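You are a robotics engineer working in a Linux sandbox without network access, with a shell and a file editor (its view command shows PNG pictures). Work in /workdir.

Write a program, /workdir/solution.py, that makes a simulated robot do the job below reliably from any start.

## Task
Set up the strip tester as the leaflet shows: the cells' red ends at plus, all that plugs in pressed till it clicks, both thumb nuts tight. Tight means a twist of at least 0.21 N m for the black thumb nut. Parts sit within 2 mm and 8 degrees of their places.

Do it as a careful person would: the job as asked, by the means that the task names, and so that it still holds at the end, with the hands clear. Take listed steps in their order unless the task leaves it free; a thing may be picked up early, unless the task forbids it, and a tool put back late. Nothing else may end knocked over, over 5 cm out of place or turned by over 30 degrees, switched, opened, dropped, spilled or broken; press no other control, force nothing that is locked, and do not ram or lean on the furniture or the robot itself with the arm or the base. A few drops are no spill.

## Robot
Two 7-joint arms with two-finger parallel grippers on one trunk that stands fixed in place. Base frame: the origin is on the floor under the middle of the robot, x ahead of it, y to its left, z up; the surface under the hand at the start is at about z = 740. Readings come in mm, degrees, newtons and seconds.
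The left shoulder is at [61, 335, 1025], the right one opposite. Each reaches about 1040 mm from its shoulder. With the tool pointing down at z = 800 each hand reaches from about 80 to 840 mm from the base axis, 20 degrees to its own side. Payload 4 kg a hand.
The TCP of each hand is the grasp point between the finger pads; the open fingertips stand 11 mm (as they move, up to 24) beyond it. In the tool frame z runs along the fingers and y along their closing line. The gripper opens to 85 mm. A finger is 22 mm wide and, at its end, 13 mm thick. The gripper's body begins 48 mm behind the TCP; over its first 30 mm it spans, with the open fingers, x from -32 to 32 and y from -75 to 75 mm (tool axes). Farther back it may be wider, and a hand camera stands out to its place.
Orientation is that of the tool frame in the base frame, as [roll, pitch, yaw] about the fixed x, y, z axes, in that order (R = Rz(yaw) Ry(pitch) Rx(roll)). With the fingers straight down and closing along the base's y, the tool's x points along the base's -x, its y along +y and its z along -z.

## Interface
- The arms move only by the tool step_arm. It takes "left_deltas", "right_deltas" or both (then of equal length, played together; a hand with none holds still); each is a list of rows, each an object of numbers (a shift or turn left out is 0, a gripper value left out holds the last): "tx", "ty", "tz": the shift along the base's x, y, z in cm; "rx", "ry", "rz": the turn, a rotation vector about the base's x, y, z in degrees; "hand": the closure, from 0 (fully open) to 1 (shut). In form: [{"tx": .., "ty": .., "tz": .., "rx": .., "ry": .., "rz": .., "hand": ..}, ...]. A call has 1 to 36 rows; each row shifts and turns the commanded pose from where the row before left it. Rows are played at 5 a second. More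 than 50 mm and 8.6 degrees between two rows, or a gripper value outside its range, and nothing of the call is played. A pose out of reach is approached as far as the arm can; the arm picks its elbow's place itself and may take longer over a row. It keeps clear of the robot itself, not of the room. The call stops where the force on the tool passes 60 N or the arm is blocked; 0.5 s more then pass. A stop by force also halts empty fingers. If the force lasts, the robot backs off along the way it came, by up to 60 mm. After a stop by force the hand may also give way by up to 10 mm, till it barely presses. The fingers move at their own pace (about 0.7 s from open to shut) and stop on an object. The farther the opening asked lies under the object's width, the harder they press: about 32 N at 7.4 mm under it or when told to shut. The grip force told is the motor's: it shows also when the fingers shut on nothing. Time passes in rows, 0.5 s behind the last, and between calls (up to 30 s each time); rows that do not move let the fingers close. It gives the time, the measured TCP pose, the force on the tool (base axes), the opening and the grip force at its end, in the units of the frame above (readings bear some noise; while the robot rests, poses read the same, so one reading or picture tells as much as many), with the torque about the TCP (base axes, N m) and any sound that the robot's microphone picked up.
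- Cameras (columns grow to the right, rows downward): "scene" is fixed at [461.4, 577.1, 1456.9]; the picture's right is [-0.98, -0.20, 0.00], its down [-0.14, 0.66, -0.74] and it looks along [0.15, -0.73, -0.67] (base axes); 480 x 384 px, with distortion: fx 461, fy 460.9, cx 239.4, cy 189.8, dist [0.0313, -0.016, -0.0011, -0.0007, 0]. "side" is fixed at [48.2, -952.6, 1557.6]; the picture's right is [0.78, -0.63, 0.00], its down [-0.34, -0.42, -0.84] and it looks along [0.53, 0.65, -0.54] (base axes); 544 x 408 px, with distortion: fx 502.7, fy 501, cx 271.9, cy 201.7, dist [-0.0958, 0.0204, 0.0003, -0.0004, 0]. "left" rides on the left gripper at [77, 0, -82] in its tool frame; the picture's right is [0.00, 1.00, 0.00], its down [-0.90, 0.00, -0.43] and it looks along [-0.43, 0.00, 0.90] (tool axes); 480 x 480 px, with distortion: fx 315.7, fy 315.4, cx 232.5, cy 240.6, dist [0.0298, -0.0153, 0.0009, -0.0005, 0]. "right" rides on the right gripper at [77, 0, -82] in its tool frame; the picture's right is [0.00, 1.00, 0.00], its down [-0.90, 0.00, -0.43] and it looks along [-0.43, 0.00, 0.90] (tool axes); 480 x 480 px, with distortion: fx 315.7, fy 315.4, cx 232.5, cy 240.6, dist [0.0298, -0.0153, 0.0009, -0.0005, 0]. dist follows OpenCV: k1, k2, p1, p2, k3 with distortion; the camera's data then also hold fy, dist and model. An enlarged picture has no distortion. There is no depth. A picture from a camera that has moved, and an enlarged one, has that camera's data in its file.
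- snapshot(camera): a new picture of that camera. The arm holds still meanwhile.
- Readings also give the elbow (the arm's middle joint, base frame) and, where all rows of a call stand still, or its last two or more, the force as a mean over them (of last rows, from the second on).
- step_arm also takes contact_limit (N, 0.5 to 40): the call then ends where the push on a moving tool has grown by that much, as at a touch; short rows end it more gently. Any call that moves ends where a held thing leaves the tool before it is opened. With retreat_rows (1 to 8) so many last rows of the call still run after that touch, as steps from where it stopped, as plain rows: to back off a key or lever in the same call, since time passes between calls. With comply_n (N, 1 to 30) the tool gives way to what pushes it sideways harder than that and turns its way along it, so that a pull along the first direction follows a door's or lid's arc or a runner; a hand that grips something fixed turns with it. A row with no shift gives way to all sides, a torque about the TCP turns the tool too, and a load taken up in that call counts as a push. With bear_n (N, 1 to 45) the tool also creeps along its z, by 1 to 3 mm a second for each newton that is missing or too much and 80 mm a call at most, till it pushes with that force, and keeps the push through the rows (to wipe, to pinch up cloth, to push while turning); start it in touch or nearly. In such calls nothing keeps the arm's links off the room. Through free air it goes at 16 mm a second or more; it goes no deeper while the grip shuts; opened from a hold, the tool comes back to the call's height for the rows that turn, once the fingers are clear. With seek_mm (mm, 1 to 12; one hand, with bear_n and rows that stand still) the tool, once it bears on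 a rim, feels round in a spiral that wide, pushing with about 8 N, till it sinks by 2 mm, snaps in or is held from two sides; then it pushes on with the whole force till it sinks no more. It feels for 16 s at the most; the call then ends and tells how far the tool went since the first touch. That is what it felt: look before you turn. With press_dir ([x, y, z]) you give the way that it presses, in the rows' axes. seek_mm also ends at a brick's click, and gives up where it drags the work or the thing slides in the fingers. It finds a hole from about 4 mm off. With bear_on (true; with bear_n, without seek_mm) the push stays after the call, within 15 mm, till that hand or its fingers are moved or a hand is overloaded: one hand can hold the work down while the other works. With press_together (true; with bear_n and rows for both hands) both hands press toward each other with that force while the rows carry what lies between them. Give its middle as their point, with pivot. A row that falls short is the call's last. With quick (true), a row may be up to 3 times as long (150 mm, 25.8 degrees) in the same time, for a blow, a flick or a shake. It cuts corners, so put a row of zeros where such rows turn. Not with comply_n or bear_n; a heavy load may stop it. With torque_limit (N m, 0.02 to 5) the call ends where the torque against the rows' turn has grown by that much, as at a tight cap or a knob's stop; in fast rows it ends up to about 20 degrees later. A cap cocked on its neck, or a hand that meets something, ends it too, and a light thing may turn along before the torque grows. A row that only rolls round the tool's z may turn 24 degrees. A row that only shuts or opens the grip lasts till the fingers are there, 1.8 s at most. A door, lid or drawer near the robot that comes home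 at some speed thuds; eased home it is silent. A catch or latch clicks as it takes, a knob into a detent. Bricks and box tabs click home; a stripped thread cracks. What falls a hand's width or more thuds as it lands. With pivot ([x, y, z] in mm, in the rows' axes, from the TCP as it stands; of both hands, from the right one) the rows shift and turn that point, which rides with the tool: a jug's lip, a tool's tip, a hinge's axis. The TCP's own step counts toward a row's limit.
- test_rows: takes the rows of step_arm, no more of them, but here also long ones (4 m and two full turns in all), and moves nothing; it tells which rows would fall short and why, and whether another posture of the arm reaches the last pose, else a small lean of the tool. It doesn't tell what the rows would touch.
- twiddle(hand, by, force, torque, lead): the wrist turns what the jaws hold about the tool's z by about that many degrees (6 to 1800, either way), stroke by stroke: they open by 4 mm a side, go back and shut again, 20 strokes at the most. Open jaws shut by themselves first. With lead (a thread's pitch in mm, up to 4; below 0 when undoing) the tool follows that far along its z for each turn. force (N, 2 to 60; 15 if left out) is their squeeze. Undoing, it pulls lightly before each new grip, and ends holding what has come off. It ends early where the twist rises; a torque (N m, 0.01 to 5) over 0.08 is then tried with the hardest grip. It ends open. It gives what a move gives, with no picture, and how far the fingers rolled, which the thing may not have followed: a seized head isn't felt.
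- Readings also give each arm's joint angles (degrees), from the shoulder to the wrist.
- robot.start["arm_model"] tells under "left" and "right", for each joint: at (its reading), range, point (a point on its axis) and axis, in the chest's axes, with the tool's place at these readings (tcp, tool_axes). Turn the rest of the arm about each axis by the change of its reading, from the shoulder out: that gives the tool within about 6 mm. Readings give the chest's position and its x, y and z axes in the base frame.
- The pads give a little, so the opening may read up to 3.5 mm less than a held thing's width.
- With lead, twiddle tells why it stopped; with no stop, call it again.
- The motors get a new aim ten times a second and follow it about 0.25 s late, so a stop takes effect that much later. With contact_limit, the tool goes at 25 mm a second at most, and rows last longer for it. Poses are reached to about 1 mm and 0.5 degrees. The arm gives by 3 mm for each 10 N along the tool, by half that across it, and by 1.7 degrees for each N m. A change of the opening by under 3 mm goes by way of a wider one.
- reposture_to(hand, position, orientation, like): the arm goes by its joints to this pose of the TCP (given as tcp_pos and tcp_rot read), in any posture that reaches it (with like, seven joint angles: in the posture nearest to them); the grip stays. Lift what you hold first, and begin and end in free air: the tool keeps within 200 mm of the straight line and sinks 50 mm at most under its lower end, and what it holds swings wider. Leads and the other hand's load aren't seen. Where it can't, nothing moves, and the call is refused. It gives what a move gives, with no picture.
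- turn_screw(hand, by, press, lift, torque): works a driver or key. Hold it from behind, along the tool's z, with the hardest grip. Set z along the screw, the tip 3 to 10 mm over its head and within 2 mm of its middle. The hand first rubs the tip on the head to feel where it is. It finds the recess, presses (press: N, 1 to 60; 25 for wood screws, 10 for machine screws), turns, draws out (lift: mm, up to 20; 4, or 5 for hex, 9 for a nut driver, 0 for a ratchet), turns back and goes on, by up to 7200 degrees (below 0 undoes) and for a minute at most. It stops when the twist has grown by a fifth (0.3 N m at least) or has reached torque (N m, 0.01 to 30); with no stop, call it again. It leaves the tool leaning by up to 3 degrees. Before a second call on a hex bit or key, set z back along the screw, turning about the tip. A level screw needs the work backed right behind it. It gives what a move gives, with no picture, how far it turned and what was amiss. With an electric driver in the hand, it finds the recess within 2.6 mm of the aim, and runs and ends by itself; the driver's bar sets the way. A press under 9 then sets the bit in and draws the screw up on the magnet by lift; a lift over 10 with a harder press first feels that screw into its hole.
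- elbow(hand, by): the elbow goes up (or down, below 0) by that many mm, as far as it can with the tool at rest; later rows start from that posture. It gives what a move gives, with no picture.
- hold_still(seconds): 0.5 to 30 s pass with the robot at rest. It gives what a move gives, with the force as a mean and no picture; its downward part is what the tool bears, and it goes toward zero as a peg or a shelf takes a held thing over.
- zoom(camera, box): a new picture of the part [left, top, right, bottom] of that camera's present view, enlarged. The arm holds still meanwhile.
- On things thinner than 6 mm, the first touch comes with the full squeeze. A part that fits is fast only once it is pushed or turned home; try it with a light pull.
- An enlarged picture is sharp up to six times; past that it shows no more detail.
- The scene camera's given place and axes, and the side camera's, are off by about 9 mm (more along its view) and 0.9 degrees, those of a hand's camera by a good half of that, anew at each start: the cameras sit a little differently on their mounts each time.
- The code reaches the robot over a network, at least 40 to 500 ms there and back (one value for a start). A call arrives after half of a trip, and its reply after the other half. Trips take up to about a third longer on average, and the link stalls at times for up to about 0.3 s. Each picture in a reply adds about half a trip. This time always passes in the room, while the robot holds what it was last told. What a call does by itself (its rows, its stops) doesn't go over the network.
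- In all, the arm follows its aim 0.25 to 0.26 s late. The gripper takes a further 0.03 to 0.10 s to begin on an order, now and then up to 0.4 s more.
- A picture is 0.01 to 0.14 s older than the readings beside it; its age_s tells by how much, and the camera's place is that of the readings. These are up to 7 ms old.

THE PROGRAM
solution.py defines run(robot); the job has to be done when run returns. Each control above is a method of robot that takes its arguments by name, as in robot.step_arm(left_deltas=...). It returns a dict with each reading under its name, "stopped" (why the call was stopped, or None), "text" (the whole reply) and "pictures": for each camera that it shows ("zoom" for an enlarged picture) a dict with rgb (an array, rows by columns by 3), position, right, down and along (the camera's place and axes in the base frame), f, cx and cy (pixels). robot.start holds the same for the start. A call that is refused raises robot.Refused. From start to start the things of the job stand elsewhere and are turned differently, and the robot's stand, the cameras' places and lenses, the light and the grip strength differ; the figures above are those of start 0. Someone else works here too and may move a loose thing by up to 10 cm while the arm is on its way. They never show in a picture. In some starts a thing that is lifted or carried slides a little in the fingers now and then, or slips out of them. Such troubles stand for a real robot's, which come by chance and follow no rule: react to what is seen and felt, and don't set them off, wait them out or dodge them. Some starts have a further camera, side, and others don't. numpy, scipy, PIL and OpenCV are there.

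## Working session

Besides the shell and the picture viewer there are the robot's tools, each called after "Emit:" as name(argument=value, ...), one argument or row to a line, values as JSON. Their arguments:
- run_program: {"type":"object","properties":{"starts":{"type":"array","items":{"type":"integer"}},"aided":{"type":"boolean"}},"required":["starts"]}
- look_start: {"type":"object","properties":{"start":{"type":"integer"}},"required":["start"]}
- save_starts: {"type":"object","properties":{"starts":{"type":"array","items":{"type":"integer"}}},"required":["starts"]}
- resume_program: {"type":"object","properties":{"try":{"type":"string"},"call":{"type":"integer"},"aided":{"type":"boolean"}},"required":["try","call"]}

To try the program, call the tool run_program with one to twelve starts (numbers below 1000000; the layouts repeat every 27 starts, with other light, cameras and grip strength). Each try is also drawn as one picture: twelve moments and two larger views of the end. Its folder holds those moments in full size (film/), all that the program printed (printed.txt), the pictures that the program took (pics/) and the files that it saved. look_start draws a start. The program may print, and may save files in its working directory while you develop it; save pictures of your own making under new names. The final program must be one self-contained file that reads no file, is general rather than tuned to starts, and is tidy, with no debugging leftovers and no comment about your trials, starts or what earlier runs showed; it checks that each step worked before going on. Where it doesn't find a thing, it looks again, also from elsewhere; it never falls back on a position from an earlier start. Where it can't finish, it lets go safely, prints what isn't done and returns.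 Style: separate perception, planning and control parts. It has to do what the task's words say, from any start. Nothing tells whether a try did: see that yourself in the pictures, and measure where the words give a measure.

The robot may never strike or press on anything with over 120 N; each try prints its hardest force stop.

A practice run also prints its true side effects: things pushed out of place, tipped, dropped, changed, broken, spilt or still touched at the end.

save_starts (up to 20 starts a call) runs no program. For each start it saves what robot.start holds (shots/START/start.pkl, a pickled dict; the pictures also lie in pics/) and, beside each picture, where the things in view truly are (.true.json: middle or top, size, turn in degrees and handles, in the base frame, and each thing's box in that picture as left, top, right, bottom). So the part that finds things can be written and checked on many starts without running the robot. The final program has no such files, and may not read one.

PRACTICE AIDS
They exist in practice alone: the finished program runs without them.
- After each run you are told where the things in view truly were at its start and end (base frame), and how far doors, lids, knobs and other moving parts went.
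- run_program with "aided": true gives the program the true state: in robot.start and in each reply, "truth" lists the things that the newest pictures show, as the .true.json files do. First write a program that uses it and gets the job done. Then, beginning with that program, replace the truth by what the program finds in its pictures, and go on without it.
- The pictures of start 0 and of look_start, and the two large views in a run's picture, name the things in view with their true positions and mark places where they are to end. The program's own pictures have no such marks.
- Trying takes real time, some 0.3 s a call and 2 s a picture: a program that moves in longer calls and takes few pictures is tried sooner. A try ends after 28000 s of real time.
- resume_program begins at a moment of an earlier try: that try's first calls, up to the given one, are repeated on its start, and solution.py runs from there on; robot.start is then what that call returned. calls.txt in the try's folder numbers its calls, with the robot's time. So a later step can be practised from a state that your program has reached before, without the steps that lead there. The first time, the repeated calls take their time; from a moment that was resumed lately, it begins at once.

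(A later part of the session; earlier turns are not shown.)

```bash
cd /workdir && cat src/p0_head.py src/p1_geometry.py src/p3_kit.py
```

```text
import collections
import contextlib
import functools
import itertools

import cv2
import numpy as np
from scipy.spatial import ConvexHull, cKDTree
from scipy.spatial.transform import Rotation


# ======================================================================================
# Geometry
# ======================================================================================

UP = np.array([0.0, 0.0, 1.0])


def unit(v):
    v = np.asarray(v, float)
    return v / np.maximum(np.linalg.norm(v, axis=-1, keepdims=True), 1e-12)


def turn(vector):
    """Rotation matrix of a rotation vector in degrees."""
    return cv2.Rodrigues(np.radians(np.asarray(vector, float)).reshape(3, 1))[0]


def turn_vector(matrix):
    """Rotation vector, in degrees, of a rotation matrix."""
    return Rotation.from_matrix(matrix).as_rotvec(degrees=True)


def about_z(degrees):
    return turn([0, 0, degrees])


def turn_between(a, b):
    """The shortest rotation that takes direction a to direction b."""
    axis = np.cross(a, b)
    angle = np.degrees(np.arctan2(np.linalg.norm(axis), np.dot(a, b)))
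    if np.linalg.norm(axis) < 1e-9:
        axis = np.cross(a, np.eye(3)[np.argmin(np.abs(a))])
    return turn(unit(axis) * angle)


def angle_between(a, b):
    return np.degrees(np.arccos(np.clip((unit(a) * unit(b)).sum(-1), -1, 1)))


def wrap(degrees):
    return (degrees + 180.0) % 360.0 - 180.0


def spread_out(points, count):
    """So many of the points, chosen to lie far apart."""
    chosen, distance = [], np.linalg.norm(points - points.mean(0), axis=1) + 1e6
    for _ in range(count):
        chosen.append(points[distance.argmax()])
        distance = np.minimum(distance, np.linalg.norm(points - chosen[-1], axis=1))
    return np.array(chosen)


class Pose:
    """A rigid placement, or an array of them: position p and rotation matrix R."""

    def __init__(self, p=(0, 0, 0), R=None):
        self.p = np.array(p, float)
        self.R = np.eye(3) if R is None else np.array(R, float)

    @staticmethod
    def stack(poses):
        return Pose([pose.p for pose in poses], [pose.R for pose in poses])

    def __getitem__(self, index):
        return Pose(self.p[index], self.R[index])

    def __matmul__(self, other):
        return Pose(self.p + (self.R @ other.p[..., None])[..., 0], self.R @ other.R)

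    def inverse(self):
        back = np.swapaxes(self.R, -1, -2)
        return Pose(-(back @ self.p[..., None])[..., 0], back)

    def apply(self, points):
        turned = np.asarray(points, float) @ np.swapaxes(self.R, -1, -2)
        return turned + (self.p[:, None] if self.p.ndim > 1 and turned.ndim > 2 else self.p)

    def measure(self, points, function):
        """For an array of poses, a function of the points as each of them places them; in batches, to spare memory."""
        size = 60000 // len(points) + 1
        return np.concatenate([function(self[first:first + size].apply(points[None])) for first in range(0, len(self.p), size)] or [[]])

    def local(self, points):
        return (np.asarray(points, float) - self.p) @ self.R

    def shifted(self, by):
        return Pose(self.p + by, self.R)

    def raised(self, by):
        return Pose(self.p + by * UP, self.R)

    def nudged(self, step):
        """Shifted by step[:3] and turned about its own origin by step[3:], in outer axes."""
        return Pose(self.p + step[:3], turn(step[3:6]) @ self.R)

    def swung(self, rotation, point):
        """Turned by a rotation matrix about a point."""
        return Pose(point + (rotation @ (self.p - point)[..., None])[..., 0], rotation @ self.R)

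    def gap(self, other):
        """Distance and angle to another pose."""
        return np.linalg.norm(self.p - other.p), np.linalg.norm(turn_vector(self.R @ other.R.T))

    @property
    def heading(self):
        return np.degrees(np.arctan2(self.R[1, 0], self.R[0, 0]))

    @property
    def tilt(self):
        return angle_between(self.R[..., 2], UP)


class Solid:
    """A convex body, given by its corners."""

    def __init__(self, corners):
        self.corners = np.asarray(corners, float)
        hull = ConvexHull(self.corners)
        planes, face_of = np.unique(np.round(hull.equations, 4) + 0.0, axis=0, return_inverse=True)
        self.normals, self.offsets = planes[:, :3], planes[:, 3]
        self.edges = []
        for i, (triangle, around) in enumerate(zip(hull.simplices, hull.neighbors)):
            for k, j in enumerate(around):
                if i < j and self.normals[face_of[i]] @ self.normals[face_of[j]] < 0.9999:
                    a, b = self.corners[np.delete(triangle, k)]
                    self.edges.append((a, b, self.normals[face_of[i]], self.normals[face_of[j]]))
        self.centre = (self.corners.min(0) + self.corners.max(0)) / 2
        self.radius = np.linalg.norm(self.corners - self.centre, axis=1).max()

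    def distance(self, points):
        """Lower bound of the distance of points to the body; negative inside."""
        return (points @ self.normals.T + self.offsets).max(-1)

    def top(self, pose, x, y):
        """Height of the body's upper surface over the places x, y, when it has this pose; 0 beside it."""
        normals = self.normals @ pose.R.T
        room = pose.p @ normals.T - self.offsets - x[..., None] * normals[:, 0] - y[..., None] * normals[:, 1]
        rising = normals[:, 2] > 0
        heights = (room + 0.4 * np.hypot(*normals[:, :2].T)) / np.where(rising, normals[:, 2] + 1e-9, normals[:, 2] - 1e-9)
        top = heights[..., rising].min(-1)
        return np.where(top >= heights[..., ~rising].max(-1), top, 0.0)

    def hides(self, eye, points, grow=0.0):
        """Whether the lines of sight from eye to points pass through the body."""
        at_eye = self.normals @ eye + self.offsets - grow
        slope = (points - eye) @ self.normals.T
        with np.errstate(divide="ignore", invalid="ignore"):
            crossing = -at_eye / slope
        enter = np.where(slope < 0, crossing, 0.0).max(1)
        leave = np.where(slope > 0, crossing, 1.0).min(1)
        return np.maximum(enter, 0.0) < np.minimum(leave, 1.0)


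def box(x, y, z, at=(0, 0)):
    """A box over the ranges x, y, z; a single number is a width about zero."""
    spans = [(-s / 2, s / 2) if np.isscalar(s) else s for s in (x, y, z)]
    return Solid(np.array(list(itertools.product(*spans))) + [*at, 0])


def lathe(profile, at=(0, 0), sides=32):
    """A body of revolution about an upright axis, from (radius, height) pairs."""
    angles = np.arange(sides) * 2 * np.pi / sides
    return Solid([(at[0] + r * np.cos(a), at[1] + r * np.sin(a), z) for r, z in profile for a in angles])


def cylinder(radius, z, at=(0, 0), sides=32):
    return lathe([(radius, z[0]), (radius, z[1])], at, sides)


def circle(radius, z, at=(0, 0), facing=1.0, sides=24):
    """A round mark on a level face, as a list of edges."""
    angles = np.arange(sides + 1) * 2 * np.pi / sides
    reach = radius / np.cos(np.pi / sides)
    return outline([(at[0] + reach * np.cos(a), at[1] + reach * np.sin(a), z) for a in angles], facing)


def oblong(x, y, z, at):
    """A rectangular mark on a level face, as a list of edges."""
    return outline([(at[0] + a * x / 2, at[1] + b * y / 2, z) for a, b in ((-1, -1), (1, -1), (1, 1), (-1, 1), (-1, -1))])


def outline(points, facing=1.0):
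    """A line drawn on a level face, as a list of edges."""
    points = np.asarray(points, float)
    return [(a, b, facing * UP, facing * UP) for a, b in zip(points[:-1], points[1:])]


class Shape:
    """Solids and surface marks, with sample points along all of their edges."""

    def __init__(self, solids, marks=(), spacing=1.5, creases=True):
        self.solids = list(solids)
        self.corners = np.vstack([s.corners for s in self.solids])
        self.centre = (self.corners.min(0) + self.corners.max(0)) / 2
        self.radius = np.linalg.norm(self.corners - self.centre, axis=1).max()
        rows = []
        for owner, edges in [*enumerate(s.edges for s in self.solids), (-1, marks)]:
            for a, b, one, other in edges:
                count = max(1, int(round(np.linalg.norm(b - a) / spacing)))
                inner = owner < 0 or (creases and one @ other < 0.8)
                for t in (np.arange(count) + 0.5) / count:
                    rows.append([*(a + t * (b - a)), *unit(b - a), *one, *other, inner, owner])
        rows = np.array(rows)
        for k, solid in enumerate(self.solids):
            lifted = rows[:, :3] + 0.05 * UP
            rows = rows[(rows[:, 13] == k) | (rows[:, 13] < 0) | (solid.distance(lifted) > 0.01)]
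        self.points, self.tangents, self.one, self.other = (rows[:, k:k + 3] for k in (0, 3, 6, 9))
        self.inner, self.owner = rows[:, 12] > 0, rows[:, 13].astype(int)

    def distance(self, points):
        return np.min([s.distance(points) for s in self.solids], axis=0)

    def hides(self, eye, points, grow=0.0):
        return np.any([s.hides(eye, points, grow) for s in self.solids], axis=0)

    def visible_edges(self, eye):
        """Indices of the edge samples that an eye sees, and which of them lie on the outline."""
        sight = unit(eye - self.points)
        one, other = (self.one * sight).sum(1), (self.other * sight).sum(1)
        rim = one * other < 0
        seen = np.flatnonzero(rim | (self.inner & (np.minimum(one, other) > 0.15)))
        seen = seen[~self.hides(eye, self.points[seen], -0.1)]
        return seen, rim[seen]
# ======================================================================================
# The kit: shapes of the tester and of its parts, and where the leaflet puts them
# ======================================================================================

TABLE = 740.0
DECK = TABLE + 34.0

# Places on the tester: x from its front to its back, y to the left, from the middle of the deck.
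RAIL_X, ROW_X = 34.0, -44.0
SOCKETS = {"fuse": (ROW_X, -14), "relay": (ROW_X, -47), "green lamp": (ROW_X, -83), "red lamp": (ROW_X, -117)}
SLOTS = np.arange(-2.5, 3) * 21
POSTS = (-104, 104)
CELL_BAYS = (39.5, 105.5)
THREAD_PITCH = 1.25
NUT_TRAVEL = 7.5

HALF_TURNS = [(0, 0, 0), (0, 0, 180)]
ROUND = [(0, 0, angle) for angle in range(0, 360, 15)]


class Tint:
    """A range of colours: two colour differences and brightness, all relative to the tester's deck.

    printed is the share of the surface that is covered with fine print.
    """

    def __init__(self, red_green, yellow_blue, brightness, printed=0.0):
        self.printed = printed
        self.low, self.high = np.array([red_green, yellow_blue, brightness], np.float32).T

    def likeness(self, colours):
        r, g, b = np.moveaxis(colours, -1, 0)
        light = (r + g + b) / 3
        features = ((r - g) / (light + 0.1), ((r + g) / 2 - b) / (light + 0.1), light)
        off = sum(np.maximum(np.maximum(low - f, f - high), 0) ** 2
                  for f, low, high in zip(features, self.low, self.high))
        return np.exp(-off / 0.1 ** 2)


class Pinch:
    """Two opposite faces that the fingers can hold: the axis between them and the box that they bound."""

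    def __init__(self, axis, solid, slides=(-4, 0, 4)):
        self.axis, self.slides = axis, slides
        self.low, self.high = solid.corners.min(0), solid.corners.max(0)


class Kind:
    """A sort of part or fixture.

    tints pairs colour ranges with points inside it. turns are the rotations that leave it alike.
    tumbles are the ways that it may lie after a fall, perches those in which it may rest on a holder.
    lead is how far it travels in its guide on the tester, and clicks whether it snaps home there.
    """

    def __init__(self, name, shape, tints=(), turns=HALF_TURNS, pinches=(), tumbles=(), perches=(),
                 lead=0.0, clicks=False):
        self.name, self.shape, self.pinches, self.lead, self.clicks = name, shape, pinches, lead, clicks
        self.tints = [(tint, np.array(points, float)) for tint, points in tints]
        self.turns = Pose.stack([Pose(R=turn(vector)) for vector in turns])
        main = shape.solids[0]
        self.core = np.vstack([main.centre + share * (main.corners[::len(main.corners) // 8] - main.centre) for share in (0.15, 0.5, 0.85)])
        self.body = spread_out(np.vstack([shape.corners, shape.points, self.core]), 48)
        self.gyration = np.sqrt(self.body.var(0).sum() - self.body.var(0))
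        self.upright = self.resting((0, 0, 0))
        self.tumbles = [self.resting(vector) for vector in tumbles]
        self.perches = [self.resting(vector, lift) for vector, lift in perches]

    def swatches(self, eye):
        """Each tint with its points, and which of those no other solid of the part hides from an eye."""
        return [(tint, points, ~np.any([solid.hides(eye, points) & (solid.distance(points) > 0.1)
                                        for solid in self.shape.solids[:2]], axis=0)) for tint, points in self.tints]

    def resting(self, vector, lift=0.0):
        """The pose, turned so, in which its lowest point is lift over the table and its middle over the origin."""
        R = turn(vector)
        return Pose([*-(R @ self.shape.centre)[:2], TABLE + lift - (self.shape.corners @ R[2]).min()], R)


def both_signs(*values):
    return list(itertools.product(*[(-value, value) for value in values]))


def lattice(x, y, z):
    return list(itertools.product(x, y, z))


def plug_in(name, body, plug, tint, pins=()):
    """A box on a plug."""
    x, y, _ = body.corners.max(0) - 3
    return Kind(name, Shape([body, plug, *pins]), [(tint, lattice((-x, 0, x), (-y, y), [body.centre[2]])), PLUG],
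                pinches=[Pinch(0, body), Pinch(1, body)], tumbles=[(90, 0, 0), (0, 90, 0), (180, 0, 0)],
                lead=7, clicks=True)


def lamp(name, tint):
    """A dome on a plug."""
    body = lathe([(10.3, 7), (10.3, 17), (9.8, 20.1), (8.3, 22.9), (6.1, 25.1), (3.2, 26.5), (0.9, 27)], sides=24)
    return Kind(name, Shape([body, cylinder(7, (0, 7), sides=16)], creases=False),
                [(tint, lattice((-4, 4), (-4, 4), (12, 19))), PLUG], ROUND, [Pinch(1, box(0.1, 20, (7, 19)), (-6, 0, 6))],
                [(90, 0, 0)], lead=7, clicks=True)


def wheel(name, radius, bore, height, tint, points, lead):
    """A cylinder with a bore, alike from both ends."""
    marks = circle(bore, height / 2) + circle(bore, -height / 2, facing=-1)
    flips = [turn_vector(turn(vector) @ turn([180, 0, 0])) for vector in ROUND]
    return Kind(name, Shape([cylinder(radius, (-height / 2, height / 2))], marks), [(tint, points)], ROUND + flips,
                [Pinch(1, box(0.1, 2 * radius, height), (-8, 0, 8))], [(90, 0, 0)], lead=lead)


WHITE = Tint((-0.08, 0.08), (-0.08, 0.12), (0.7, 2))
PLUG = (Tint((-0.3, 0.2), (-0.4, 0.2), (0, 0.55)), lattice((-4, 4), (-1, 1), [2.5]))

BLOCK = plug_in("probe block", box(30, 18, (7, 20)), box(21, 12, (0, 7)), Tint((0.25, 0.8), (0.15, 0.65), (0.2, 0.75)),
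                [cylinder(1.25, (20, 25), at, 6) for at in both_signs(5.5, 4.5)])
RELAY = plug_in("relay", box(27.6, 19.8, (7.5, 36.8)), box(20, 14, (0, 7.5)), Tint((-0.7, -0.16), (-1.3, -0.42), (0.2, 0.8)))
FUSE = plug_in("fuse", box(23.6, 11.8, (7.5, 24.5)), box(17, 7, (0, 7.5)), Tint((0.05, 0.5), (0.55, 1.5), (0.3, 1.1)))
GREEN_LAMP = lamp("green lamp", Tint((-1.5, -0.55), (0, 0.6), (0.2, 0.8)))
RED_LAMP = lamp("red lamp", Tint((0.8, 2.2), (0.3, 1.2), (0.2, 0.8)))
NUT = wheel("thumb nut", 13.8, 4.2, 15, Tint((-0.15, 0.15), (-0.15, 0.15), (0, 0.42)),
            lattice((-6, 6), (-6, 6), [0]), lead=8.5)
SLEEVE = wheel("spacer sleeve", 8.6, 5, 33, Tint((-0.3, 0.1), (-0.35, 0.15), (0.2, 1.5)),
               lattice((-4.5, 4.5), (-4.5, 4.5), [15]), lead=57)
STOP = Kind("end stop",
            Shape([box((-5, 14), 48, (0, 32)), *[box((-14, -5), y, (0, 32)) for y in ((-24, -17.5), (17.5, 24))]],
                  [edge for y in (-12, 12) for edge in circle(3.7, 32, (4.5, y)) + circle(3.7, 0, (4.5, y), -1)]),
            [(WHITE, lattice((0, 9), (-20, -4, 4, 20), [30]))], [(0, 0, 0)],
            [Pinch(1, box(28, 48, (0, 32))), Pinch(0, box((-5, 14), 12, (0, 32)), [0])],
            [(0, 90, 0), (0, -90, 0), (90, 0, 0), (-90, 0, 0), (180, 0, 0)], lead=9)
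STRIP = Kind("sample strip",
             Shape([box(125, 34, (3.8, 5.4)), box(124, 28, (0, 3.8))],
                   [edge for x in SLOTS for edge in oblong(5.4, 6, 5.4, (x + 1, -3.9)) + oblong(3.2, 8, 5.4, (x - 8.3, -3.4))]
                   + [edge for x in SLOTS[1:] - 10.5 for edge in outline([(x, -15, 5.4), (x, 15, 5.4)])]),
             [(Tint((-0.12, 0.03), (-0.2, 0.03), (0.55, 1.3), 0.2), lattice(SLOTS, (3, 9), [5.4])),
              (Tint((-0.2, 0.2), (-0.2, 0.2), (0, 0.55)), lattice(SLOTS + 1, [-3.9], [5.4]))], [(0, 0, 0)],
             [Pinch(1, box(124, 34, (0, 5.6)), range(-50, 51, 10))],
             perches=[((0, 0, 0), 12), ((0, 0, 0), 5), ((0, 9, 0), 0), ((0, -9, 0), 0), ((18, 0, 0), 0), ((-18, 0, 0), 0)],
             lead=6)
PLATE = Kind("press plate", Shape([box(238, 48, (0, 8))], [edge for x in POSTS for edge in circle(5, 8, (x, 0))]),
             [(Tint((-0.3, 0), (-0.3, 0.03), (0.5, 1.4)), lattice((-90, -45, 0, 45, 90), (-15, 15), [4]))],
             pinches=[Pinch(1, box(238, 48, (0, 8)), range(-60, 61, 15))],
             perches=[((0, 0, 0), 12), ((0, 4, 0), 0), ((26, 0, 0), 0)], lead=24)
CELL = Kind("cell", Shape([Solid(cylinder(7, (-25, 25), sides=24).corners[:, ::-1])]),
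            [(Tint((-1.2, -0.35), (-0.6, -0.1), (0.2, 0.9)), lattice((-20, -10, 0, 7), (-2, 2), [0])),
             (Tint((0.6, 2.2), (0.2, 1.2), (0.2, 0.9)), lattice((17, 21), (-2, 2), [0]))],
            [(angle, 0, 0) for angle in range(0, 360, 15)], [Pinch(1, box(50, 14, 0.1), (-8, 0, 8))],
            perches=[((0, 0, 0), 4)], lead=11, clicks=True)

HOLDERS = [
    Kind("cell holder",
         Shape([box(90, 68, (0, 4)), *[box(4, 6, (4, 12), at[:2]) for at in lattice((-34.5, -15.5, 15.5, 34.5), (-20, 20), [0])]],
               creases=False), [(WHITE, lattice((-40, 0, 40), (-30, 30), [4]))]),
    Kind("strip holder", Shape([box(40, 144, (0, 4)), box(12, 124, (4, 12))], creases=False),
         [(WHITE, lattice((-15, 15), (-68, 68), [4]))]),
    Kind("plate holder", Shape([box(32, 180, (0, 4)), *[box(30, 10, (4, 12), (0, y)) for y in (-60, 60)]], creases=False),
         [(Tint((-0.25, 0.08), (-0.25, 0.12), (0.6, 2)), lattice([0], (-75, -30, 30, 75), [4]))])]

# How the flat parts rest on their holders, where leaning fingers have room to take them.
SEATS = {(STRIP, HOLDERS[1]): [Pose([0, 0, 12], about_z(heading)) for heading in (90, -90)],
         (PLATE, HOLDERS[2]): [Pose([0, 0, 12], about_z(90))]}

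TESTER_MARKS = Shape([box(148, 276, (-34, 0)), box(30.7, 125.8, (0, 8), (RAIL_X, 0)),
                      box(24.4, 14.5, (0, 8), SOCKETS["fuse"]), box(28.5, 22.5, (0, 8), SOCKETS["relay"]),
                      cylinder(11.9, (0, 8), SOCKETS["green lamp"]), cylinder(11.9, (0, 8), SOCKETS["red lamp"]),
                      *[box(21.8, 2.5, (0, 15.5), (ROW_X, y - 29.1)) for y in CELL_BAYS]], creases=False)
TESTER = Kind("tester", Shape([*TESTER_MARKS.solids,
                               *[box(24, 22, (-34, -28), (0, y)) for y in (-149, 149)],
                               *[cylinder(4, (0, 57), (RAIL_X, y), 12) for y in POSTS],
                               *[cylinder(3, (0, 9), (RAIL_X + x, y), 8) for x, y in both_signs(12, 74.5)],
                               *[box(22, 60, (0, 3), (ROW_X, y)) for y in CELL_BAYS],
                               *[box(22, 2.5, (0, 15.5), (ROW_X, y + 28)) for y in CELL_BAYS],
                               *[box(4, 6, (0, 14), (ROW_X + x, bay + y)) for bay in CELL_BAYS for x, y in both_signs(8.5, 19)]],
                              spacing=6, creases=False))


def place(x, y, z, heading=0):
    return Pose([x, y, z], about_z(heading))


# The leaflet's steps in their order; each lists kinds and their places on the tester.
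LEAFLET = [[(BLOCK, place(RAIL_X, y, 1)) for y in SLOTS],
           [(STOP, place(RAIL_X, 70 * side, 0, 90 * side)) for side in (-1, 1)],
           [(STRIP, place(RAIL_X, 0, 26, -90))],
           [(SLEEVE, place(RAIL_X, y, 16.5)) for y in POSTS],
           [(PLATE, place(RAIL_X, 0, 33, 90))],
           [(NUT, place(RAIL_X, y, 56)) for y in POSTS],
           [(CELL, place(ROW_X, y, 10, -90)) for y in CELL_BAYS],
           [(kind, place(*SOCKETS[kind.name], 1)) for kind in (FUSE, RELAY)],
           [(kind, place(*SOCKETS[kind.name], 1)) for kind in (GREEN_LAMP, RED_LAMP)]]
```

```bash
cd /workdir && cat src/p6_parts.py src/p6b_hunt.py
```

```text
# Scores from which a part may be there, from which close views settle it, and from which one view does.
FOUND, SURE, PLAIN = 0.3, 0.57, 0.7


def white_balance(views, tester):
    """Take the colour of the tester's deck as white for each hand's camera."""
    bare = tester.apply(level_grid(np.arange(-22, 12, 4), np.arange(-125, 126, 10), 0).reshape(-1, 3))
    for arm in dict.fromkeys(view.arm for view in views):
        samples = [v.sample(v.rgb, v.project(bare))[v.shows(bare)] for v in views if v.arm is arm]
        arm.white = np.median(np.vstack(samples), 0).astype(np.float32)


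def edge_field(colours):
    """For each pixel its edge's strength, up to 1, times the cosine and sine of twice its angle from the rows' axis."""
    channels = cv2.transform(colours, np.float32([[1 / 3, 1 / 3, 1 / 3], [1, -1, 0], [0.5, 0.5, -1]]))
    dx, dy = cv2.Sobel(channels, -1, 0, 1, scale=0.25), cv2.Sobel(channels, -1, 1, 0, scale=0.25)
    xx, yy, xy = (cv2.transform(p, np.ones((1, 3), np.float32)) for p in (dx * dx, dy * dy, dx * dy))
    contrast = np.sqrt(xx + yy) / (channels[..., 0] + 0.25) + 1e-6
    strength = contrast / (contrast + 0.06) * (contrast / cv2.dilate(contrast, np.ones((3, 3))))
    return np.dstack([xx - yy, 2 * xy]) * (strength / (xx + yy + 1e-9))[..., None]


class Levels:
    """Edges and colours of several views, laid over each other on level planes.

    Only what really lies at a plane's height comes out sharp on it.
    """

    BINS = 8

    def __init__(self, views, centre, half, cell=1.5):
        self.cell = cell
        self.xs, self.ys = (c + np.arange(-int(h / cell), int(h / cell) + 1) * cell for c, h in zip(centre, half))
        self.base = TABLE + 15
        self.flat = [self.flatten(view) for view in views]
        self.cache = {}

    def flatten(self, view):
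        """The view's eye; and its edge directions, colours and cover on the part of the base plane that it shows."""
        grid = level_grid(self.xs, self.ys, self.base)
        pixels, eye = view.project(grid), view.pose.p
        cover = view.sample(view.clear, pixels, cv2.INTER_NEAREST) * (angle_between(grid - eye, -UP) < 56)
        cover = cv2.erode(cover.astype(np.float32), np.ones((5, 5)))
        blur = 0.45 * self.cell * view.focal[0] / (eye[2] - self.base)
        colours = view.sample(cv2.GaussianBlur(view.colours, (0, 0), blur), pixels)
        image = np.dstack([edge_field(colours), colours, np.ones_like(cover)]) * cover[..., None]
        left, top, width, height = cv2.boundingRect(cover.astype(np.uint8))
        return eye, (top, left), (4000 * image[top:top + height + 1, left:left + width + 1]).astype(np.int16)

    def remember(self, key, make):
        if key not in self.cache:
            self.cache[key] = make()
        return self.cache[key]

    def plane(self, z):
        """The views' mean edge directions and colours at a height."""
        def make():
            total = np.zeros((len(self.xs), len(self.ys), 6), np.float32)
            for eye, corner, image in self.flat:
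                zoom = (eye[2] - self.base) / (eye[2] - z)
                row, column = (eye[:2] - [self.xs[0], self.ys[0]]) / self.cell * (1 - zoom) - corner
                total += cv2.warpAffine(image, np.array([[zoom, 0, column], [0, zoom, row]]), total.shape[1::-1],
                                        flags=cv2.INTER_LINEAR | cv2.WARP_INVERSE_MAP)
            return np.float16(total[..., :2] / (total[..., 5:] + 1200)), np.float16(total[..., 2:5] / (total[..., 5:] + 4))
        return [np.float32(image) for image in self.remember(z, make)]

    def edges(self, z, direction):
        """How strongly an edge runs near each cell, across the direction of that bin, from 0 to 100."""
        def make():
            angle = 2 * np.pi * direction / self.BINS
            response = self.plane(z)[0] @ np.float32([np.cos(angle), np.sin(angle)])
            return (100 * (response + cv2.dilate(response, np.ones((3, 3)))) / 2).astype(np.int8)
        return self.remember((z, direction), make)

    def tint(self, z, tint):
        """How well the colours near each cell fit a tint, from 0 to 100."""
        def make():
            field, colours = self.plane(z)
            likeness = tint.likeness(cv2.blur(colours, (3, 3)))
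            if tint.printed:
                likeness *= np.minimum(cv2.blur(np.linalg.norm(field, axis=2), (9, 9)) / tint.printed, 1) ** 2
            return (100 * likeness).astype(np.int8)
        return self.remember((z, tint), make)

    def mean(self, maps, points):
        """For every cell, the mean of the maps at the points' offsets from it, from 0 to 1."""
        total = np.zeros((len(self.xs), len(self.ys)), np.int16)
        for image, shift in zip(maps, np.round(points[:, :2] / self.cell).astype(int)):
            target, source = (tuple(slice(max(-k, 0), max(n - max(k, 0), 0)) for k, n in zip(s, total.shape)) for s in (shift, -shift))
            total[target] += image[source]
        return total * np.float32(0.01 / len(points))

    def match(self, kind, pose, index):
        """How well a part in this pose fits when its middle is moved over each cell; index picks its edges."""
        def level(point):
            return 3 * round(point[2] / 3)

        score = 1.0
        for group in index:
            points, along = pose.apply(kind.shape.points[group]), kind.shape.tangents[group] @ pose.R.T
            bins = np.round(np.arctan2(along[:, 0], -along[:, 1]) / np.pi * self.BINS).astype(int) % self.BINS
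            score = score * np.maximum(self.mean([self.edges(level(p), b) for p, b in zip(points, bins)], points), 0)
        score = np.sqrt(score)
        for tint, points, shown in kind.swatches(pose.local(pose.p + 3000 * UP)):
            if shown.any():
                points = pose.apply(points[shown])
                score *= 0.1 + 0.9 * self.mean([self.tint(level(p), tint) for p in points], points)
        return score

    def candidates(self, kind, rests, count):
        """The likeliest poses of such a part, as (score, pose)."""
        shape, poses = kind.shape, []
        best, which = np.zeros((2, len(self.xs), len(self.ys)), np.float32)
        for rest in rests:
            index = shape.visible_edges(rest.local(rest.apply(shape.centre) + 3000 * UP))[0]
            along = np.abs(shape.tangents[index] @ rest.R.T)
            groups = [index[(along.argmax(1) == axis) & (along[:, 2] < 0.6)] for axis in (0, 1)]
            groups = [group[np.linspace(0, len(group) - 1, 20).astype(int)] for group in groups]
            alike = [Pose(R=rest.R @ R @ rest.R.T) for R in kind.turns.R]
            period = min([p.heading % 360 for p in alike if p.tilt < 1 and abs(p.heading) > 1] + [360])
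            for heading in np.linspace(0, period, int(period / min(15, 280 / shape.radius) + 0.9), endpoint=False):
                poses.append(Pose(R=about_z(heading)) @ rest)
                score = self.match(kind, poses[-1], groups)
                np.copyto(which, len(poses) - 1, where=score > best)
                np.maximum(best, score, out=best)
        apart = np.ones((int(max(12, shape.radius / 3) / self.cell) | 1,) * 2)
        peaks = np.argwhere((best == cv2.dilate(best, apart)) & (best > 0.12))
        peaks = peaks[np.argsort(-best[tuple(peaks.T)])[:count]]
        return [(best[i, j], poses[int(which[i, j])].shifted([self.xs[i], self.ys[j], 0])) for i, j in peaks]


class Part:
    """A thing of some kind, with its pose in the base frame.

    examined tells that it was seen closely from several sides, and slack that it has yet to be pressed or tightened.
    """

    def __init__(self, kind, pose, score=1.0):
        self.kind, self.pose, self.score = kind, pose, score
        self.examined = self.slack = False

    @property
    def centre(self):
        return self.pose.apply(self.kind.shape.centre)

    @property
    def corners(self):
        return self.pose.apply(self.kind.shape.corners)

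    def tops(self):
        """Points on its upper surface, one over each whole millimetre of x and y."""
        points = []
        for solid in self.kind.shape.solids:
            corners = self.pose.apply(solid.corners)
            x, y = np.meshgrid(*[np.arange(int(c.min()) - 2, c.max() + 2) for c in corners.T[:2]])
            points.append(np.c_[x.ravel(), y.ravel(), solid.top(self.pose, x, y).ravel()])
        return np.vstack(points).astype(np.float32)

    @property
    def placed(self):
        return self.kind.shape, self.pose

    def sits_at(self, place, distance, angle):
        """Whether it is within a distance and an angle of a pose, or of one that is alike."""
        return (np.linalg.norm(self.centre - place.apply(self.kind.shape.centre)) < distance
                and min(Pose(R=R).gap(Pose(R=place.R))[1] for R in self.pose.R @ self.kind.turns.R) < angle + 8 * (len(self.kind.turns.p) > 2))

    def overlaps(self, other):
        if np.linalg.norm(self.centre - other.centre) > self.kind.shape.radius + other.kind.shape.radius:
            return False
        return any(a.kind.shape.distance(a.pose.local(b.pose.apply(b.kind.core))).min() < -1.5
                   for a, b in ((self, other), (other, self)))


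def views_of(part, views, most=6):
    """The views that show most of a part from not too far aside."""
    corners = part.pose.apply(part.kind.core)
    ranked = [(view.shows(corners).mean() * np.cos(np.radians(angle_between(view.pose.p - part.centre, UP))), view) for view in views]
    return [view for merit, view in sorted(ranked, key=lambda pair: -pair[0])[:most] if merit > 0.35]


def colour_fit(part, views):
    """How well the pictures show the part's colours where it should be, from 0 to 1."""
    likeness = [[0.0]] + [[1.0] for _ in part.kind.tints[1:]]
    for view in views:
        smooth = view.remember("smooth", lambda: cv2.blur(view.rgb, (3, 3)))
        for samples, (tint, points, shown) in zip(likeness, part.kind.swatches(part.pose.local(view.pose.p))):
            points = part.pose.apply(points[shown])
            samples.extend(tint.likeness(view.sample(smooth, view.project(points))[view.shows(points)] / view.arm.white))
    return np.prod([np.mean(samples[len(samples) > 3:]) for samples in likeness])


def refit(part, views, blockers, spread, reaches, axes=np.eye(3)):
    """The part as the views show it near its supposed pose, scored by its edges and colours."""
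    shape = part.kind.shape
    part = Part(part.kind, fit_pose(shape, part.pose, views, spread, reaches, axes, blockers))
    part.score = edge_support(shape, part.pose, views, blockers, 0.7)[0] * (0.3 + 0.7 * colour_fit(part, views))
    return part


def settle(part, views, blockers):
    """Refine a rough pose from several views and score it. A part that lies nearly flat is laid flat."""
    kind, views = part.kind, views_of(part, views)
    if len(views) < 2:
        return Part(kind, part.pose, 0.0)
    propped = kind.perches or not laid_flat(kind, part.pose)
    free = [4, 4, 4, 8, 8, 8] if propped else [3, 3, 1, 2, 2, 8]
    pose = fit_pose(kind.shape, part.pose, views, free, (4, 3, 2, 1.5) if propped else (2, 1.5), blockers=blockers)
    flat = laid_flat(kind, pose)
    return refit(Part(kind, flat or pose), views, blockers, [2, 2, 0, 0, 0, 4] if flat else free, (1.2, 1))


def laid_flat(kind, pose):
    """The nearest pose in which the part rests level on the table, or None if it is not close to one."""
    centre = pose.apply(kind.shape.centre)
    for rest in [kind.upright, *kind.tumbles]:
        ups = (kind.turns.R @ rest.R[2]) @ pose.R.T
        up = ups[ups[:, 2].argmax()]
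        lift = rest.apply(kind.shape.centre)[2] - centre[2]
        if abs(lift) < 2.0 and np.radians(angle_between(up, UP)) * kind.shape.radius < 2.0:
            return pose.swung(turn_between(up, UP), centre).raised(lift)
    return None


class Held(Part):
    """A part between the pads, with its pose in the tool's frame and the width that is held, by default that of two faces."""

    def __init__(self, kind, pose, score=1.0, width=None):
        alike = pose @ kind.turns
        self.pinch = max(kind.pinches, key=lambda pinch: np.abs(alike.R[:, 1, pinch.axis]).max())
        self.width = width or (self.pinch.high - self.pinch.low)[self.pinch.axis]
        super().__init__(kind, alike[np.round(np.abs(alike.R[:, 1, self.pinch.axis]), 4).argmax()], score)

    def squared(self):
        """The same, once the pads have squared and centred it."""
        axis, middle = self.pose.R[:, self.pinch.axis], self.pose.apply((self.pinch.low + self.pinch.high) / 2)
        return Held(self.kind, self.pose.swung(turn_between(axis, [0, np.sign(axis[1]), 0]), middle).shifted([0, -middle[1], 0]))


def find_parts(views, centre, half, wanted, known):
    """Look in a region for the wanted numbers of upright parts, by kind, apart from the known things."""
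    levels, found = Levels(views, centre, half), []
    blockers = [thing.placed for thing in known if thing.kind is TESTER]
    for kind, count in wanted.items():
        rough = levels.candidates(kind, [kind.upright, *kind.perches], 40)
        rough = [(score, pose) for score, pose in rough if not any(map(Part(kind, pose).overlaps, known))][:count + 3]
        found += [settle(Part(kind, pose), views, blockers) for score, pose in rough
                  if score > 0.55 * rough[min(count, len(rough)) - 1][0]]
    parts = []
    for part in sorted(found, key=lambda p: -p.score):
        room = sum(p.kind is part.kind for p in parts) < wanted[part.kind]
        if room and part.score > FOUND and not any(part.overlaps(other) for other in parts + known):
            parts.append(part)
    return parts
@functools.lru_cache(maxsize=None)
def aspects(kind):
    """Directions all round a part; for each, the edge samples that show best from there, and which tint points show."""
    shape, k = kind.shape, np.arange(240) + 0.5
    z = 1 - 2 * k / len(k)
    directions = np.c_[np.sqrt(1 - z * z) * np.cos(2.39996 * k), np.sqrt(1 - z * z) * np.sin(2.39996 * k), z]
    size = np.minimum([solid.radius / 10 for solid in shape.solids] + [0.8], 1)[shape.owner] ** 2
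    chosen, shown = [], []
    for direction in directions:
        index, rim = shape.visible_edges(shape.centre + 400 * direction)
        axis = np.abs(shape.tangents[index]).argmax(1)
        weight = (0.4 + rim) * size[index] * np.linalg.norm(np.cross(shape.tangents[index], direction), axis=1)
        weight /= np.bincount(axis, weight)[axis] ** 0.4 + 1e-6
        shown.append([swatch[2] for swatch in kind.swatches(shape.centre + 400 * direction)])
        chosen.append(index[np.searchsorted(np.cumsum(weight), (np.arange(32) + 0.5) / 32 * weight.sum())])
    return (directions, np.float32(shape.points - shape.centre)[chosen], np.float32(shape.tangents)[chosen],
            [np.float32(masks) for masks in zip(*shown)])


class Hunt:
    """A search for a part that may lie in any attitude: many poses are drawn, scored in all views, and bred.

    The poses place the part's middle, not its origin. ground gives the height of what lies under points, if it rests.
    """

    def __init__(self, kind, views, centre, ground=None):
        self.kind, self.ground, self.random = kind, ground, np.random.default_rng(0)
        self.maps = [self.prepare(view, centre) for view in views]

    def prepare(self, view, centre):
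        """The camera's matrix and eye, and images of cover, tints and edges (blurred three ways), a millimetre to a pixel."""
        size = int(PICTURE_SIZE * min(1 / view.scale(centre), 1))
        colours, clear = (cv2.resize(image, (size, size), interpolation=cv2.INTER_AREA) for image in (view.colours, view.clear))
        clear = cv2.erode(clear, np.ones((3, 3)), borderValue=0).astype(np.float32)
        field = edge_field(cv2.GaussianBlur(colours, (0, 0), 0.6)) * clear[..., None]
        fields = [cv2.GaussianBlur(field, (0, 0), blur) * (0.5 + blur) for blur in (3, 1.8, 1)]
        fields = [(f / np.maximum(np.linalg.norm(f, axis=2, keepdims=True), 1)).view(np.complex64).ravel() for f in fields]
        tints = [(cv2.GaussianBlur(tint.likeness(colours), (0, 0), 1.5) * clear).ravel() for tint, _ in self.kind.tints]
        lens = np.c_[np.diag(view.focal), view.centre + 0.5] * size / PICTURE_SIZE
        return np.vstack([lens, UP]) @ view.pose.R.T, view.pose.p, size, clear.ravel(), tints, fields

    @staticmethod
    def pixels(points, size):
        """Columns, rows and flat indices of points that were put through a camera's matrix."""
        u, v = (points[..., k] / np.maximum(points[..., 2], 1) for k in (0, 1))
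        return u, v, np.clip(v, 0, size - 1).astype(np.int32) * size + np.clip(u, 0, size - 1).astype(np.int32)

    def glow(self, points):
        """How much the views agree that points have the part's main colour."""
        total = cover = 0.0
        for matrix, eye, size, clear, tints, _ in self.maps:
            index = self.pixels((points - eye) @ matrix.T, size)[2]
            total, cover = total + tints[0][index], cover + clear[index]
        return total / (cover + 0.5)

    def score(self, poses, level):
        """How well poses fit the views, with the edges at one level of sharpness."""
        kind = self.kind
        directions, points, tangents, shown = aspects(kind)
        sums = np.zeros((len(kind.tints) + 1, 2, len(poses.p)))
        for matrix, eye, size, clear, tints, fields in self.maps:
            aspect = (np.einsum("ni,nij->nj", eye - poses.p, poses.R) @ directions.T).argmax(1)
            axes = np.swapaxes(matrix @ poses.R, 1, 2).astype(np.float32)
            middle = ((poses.p - eye) @ matrix.T).astype(np.float32)[:, None]
            u, v, index = self.pixels(points[aspect] @ axes + middle, size)
            along = tangents[aspect] @ axes
            across = (along[..., 0] - u * along[..., 2]) + 1j * (along[..., 1] - v * along[..., 2])
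            response = (fields[level][index] * across * across).real / (across.real ** 2 + across.imag ** 2 + 1e-6)
            sums[0] += response.mean(1), clear[index].mean(1)
            for k, (_, inside) in enumerate(kind.tints):
                index = self.pixels((inside - kind.shape.centre).astype(np.float32) @ axes + middle, size)[2]
                sums[k + 1] += (tints[k][index] * shown[k][aspect]).sum(1), (clear[index] * shown[k][aspect]).sum(1)
        sums[2:, 0] += 1
        fits = sums[1:, 0] / (sums[1:, 1] + 1)
        colour = (0.1 + 0.9 * fits[0]) * np.prod(0.35 + 0.65 * fits[1:], axis=0)
        return sums[0, 0] / (sums[0, 1] + 0.8) * colour / (1 + (self.sinking(poses) / 9) ** 2 if self.ground else 1)

    def sinking(self, poses):
        """How deep poses put the part into the ground; below zero where they leave it in the air."""
        body = poses.apply(self.kind.body[None] - self.kind.shape.centre)
        return (self.ground(body) - body[..., 2]).max(1)

    def draw(self, spots, count):
        """Random poses that rest on the ground near the spots: half of them in any attitude, the others nearly flat."""
        kind, random = self.kind, self.random
        rests = np.array([rest.R for rest in [kind.upright, *kind.tumbles]])[random.integers(len(kind.tumbles) + 1, size=count)]
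        sway = np.minimum(25 / kind.gyration, 3) * random.choice([0.02, 0.15, 0.5, 1], (count, 1)) * random.normal(size=(count, 3))
        R = Rotation.from_rotvec(random.uniform(0, 2 * np.pi, (count, 1)) * UP).as_matrix() @ rests @ Rotation.from_rotvec(sway).as_matrix()
        poses = Pose(np.c_[spots[random.integers(len(spots), size=count)] + random.uniform(-2, 2, (count, 2)), np.zeros(count)], R)
        return poses.shifted(self.sinking(poses)[:, None] * UP)

    def breed(self, poses, level, step):
        """Each pose or the best of its variations, by about step millimetres; and the scores."""
        noise = self.random.normal(size=(len(poses.p), 12, 6)) * self.random.uniform(0.2, 1, (len(poses.p), 12, 1)) * step
        noise[:, 0] = 0
        R = poses.R[:, None] @ Rotation.from_rotvec((noise[..., 3:] / self.kind.gyration).reshape(-1, 3)).as_matrix().reshape(-1, 12, 3, 3)
        shift = (poses.R[:, None] @ (noise[..., :3] * (1 + np.ptp(self.kind.body, axis=0) / 80))[..., None])[..., 0] * 0.7
        brood = Pose((poses.p[:, None] + shift).reshape(-1, 3), R.reshape(-1, 3, 3))
        scores = self.scores(brood, level).reshape(-1, 12)
        return brood[12 * np.arange(len(scores)) + scores.argmax(1)], scores.max(1)

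    def scores(self, poses, level):
        return np.concatenate([self.score(poses[first:first + 2000], level) for first in range(0, len(poses.p), 2000)])

    def fittest(self, poses, scores, count):
        """The best poses, but only one of those that are nearly alike, and not all from one place."""
        order = np.argsort(-scores)[:20 * count]
        axes = poses.R[order] * (np.abs(self.kind.turns.R.diagonal(0, 1, 2)).min(0) > 0.9) * self.kind.gyration[::-1]
        keys = np.c_[poses.p[order], np.abs(axes).reshape(-1, 9), 9 * np.sign(axes[:, :, 2])] / 6
        order = order[np.sort(np.unique(keys.round(), axis=0, return_index=True)[1])]
        crowd, merit = collections.Counter(), []
        for index, key in zip(order, map(tuple, (poses.p[order, :2] / 30).round())):
            crowd[key] += 1
            merit.append(scores[index] / (1 + crowd[key] / count))
        return poses[order[np.argsort(merit)[::-1][:count]]]

    def run(self, centre, reach):
        """The likeliest poses of the part within reach of a place."""
        grid = level_grid(*[np.arange(c - reach, c + reach + 1, 3) for c in centre[:2]], 0).reshape(-1, 3)
        glow = np.max([self.glow(grid + (self.ground(grid) + lift)[:, None] * UP) for lift in (4, 10, 17, 25, 35)], axis=0)
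        spots = grid[glow > 0.55 * glow.max(), :2]
        if glow.max() < 0.25:
            return []
        poses = [self.draw(spots, 10000) for _ in range(int(np.clip(len(spots) / 25, 6, 40)))]
        poses = Pose(np.vstack([batch.p for batch in poses]), np.vstack([batch.R for batch in poses]))
        scores = self.scores(poses, 0)
        for count, level, step in [(3000, 0, 4), (2000, 0, 3.5), (1200, 0, 3), (800, 1, 2.5), (500, 1, 2), (300, 1, 2), (200, 1, 1.5),
                                   (120, 2, 1.5), (80, 2, 1), (60, 2, 1), (60, 2, 0.7)]:
            poses, scores = self.breed(self.fittest(poses, scores, count), level, step)
        poses = self.fittest(poses, scores, 12) @ Pose(-self.kind.shape.centre)
        return [poses[k] for k in range(len(poses.p))]


def steady(part, ground):
    """Whether the part rests on the ground without sinking in, with its middle between the places where it touches."""
    overturn = Pose([0, 0, 2000], turn([180, 0, 0]))
    under = Part(part.kind, overturn @ part.pose).tops
    under = overturn.local(under[under[:, 2] > 0])
    gaps = under[:, 2] - np.array([ground(under + [x, y, 0]) for x, y in both_signs(3, 3)])
    touching = under[gaps.min(0) < 3, :2].astype(np.float32)
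    return (len(touching) > 0 and gaps.max(0).min() > -3
            and cv2.pointPolygonTest(cv2.convexHull(touching), tuple(part.centre[:2]), True) > -2)


def likeliest(kind, views, centre, reach, ground, known, guesses=()):
    """Where the views may show such a part within reach of a place, apart from the known things: the best first."""
    if len(views) < 2:
        return []
    flat = Levels(views, centre, [reach + kind.shape.radius] * 2).candidates(kind, [kind.upright, *kind.tumbles, *kind.perches], 30)
    flat = [pose for _, pose in flat if not any(map(Part(kind, pose).overlaps, known))][:4]
    blockers = [thing.placed for thing in known]
    parts = [settle(Part(kind, pose), views, blockers) for pose in [*guesses, *flat, *Hunt(kind, views, centre, ground).run(centre, reach)]]
    for part in parts:
        part.score *= 1 if laid_flat(kind, part.pose) else 0.87 if steady(part, ground) else 0.75
    found = []
    for part in sorted(parts, key=lambda part: -part.score):
        if part.score > FOUND and not any(map(part.overlaps, known + found)):
            found.append(part)
    return found


def seen_in_hand(held, view):
    """The held part as a view shows it. Where it doesn't fit well, it's looked for as if it had slid in the fingers."""
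    kind, shape, tool = held.kind, held.kind.shape, view.tool
    down = unit(-tool.R[2] * [1, 0, 1])
    axes = tool.R @ turn_between(UP, down)

    def fitted(guess, across, along, swing):
        pose = fit_pose(shape, tool @ guess, [view], [across, 0.3, along, 0.5, swing, 0.5], (1.5, 1, 0.7), axes)
        support, samples = edge_support(shape, pose, [view], (), 0.6)
        return Held(kind, tool.inverse() @ pose, support if samples > 15 else 1.0)

    def merit(other):
        shift = other.centre - held.centre
        return other.score - min(0.01 * (other.pose.gap(held.pose)[1] + abs(shift @ down) + 6 * np.linalg.norm(np.cross(shift, down))), 0.3)

    seen = fitted(held.pose, 1, 0.6, 2)
    if seen.score > 0.92:
        return seen
    pad = np.array([0, 0, fingertip(held.width) - 5])
    swung = Pose.stack([held.pose.swung(turn([0, angle, 0]), pad) for angle in np.arange(-180, 180, 120 / max(shape.radius, 20))])
    shifts = lattice(range(-16, 17, 2), [0], range(-6, 27, 2))
    slid = Pose((swung.p[:, None] + shifts).reshape(-1, 3), np.repeat(swung.R, len(shifts), 0))
    scores = Hunt(kind, [view], tool.apply(held.centre)).scores(tool @ slid @ Pose(shape.centre), 1)
    others = ([fitted(held.pose.shifted(depth * down), 0.3, 1, 2) for depth in (2, 4, 6, 8, 10, 13)]
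              + [fitted(slid[k], 3, 3, 6) for k in np.argsort(-scores)[:10]])
    return max([seen, *[other for other in others if other.score > 0.85]], key=merit)
```

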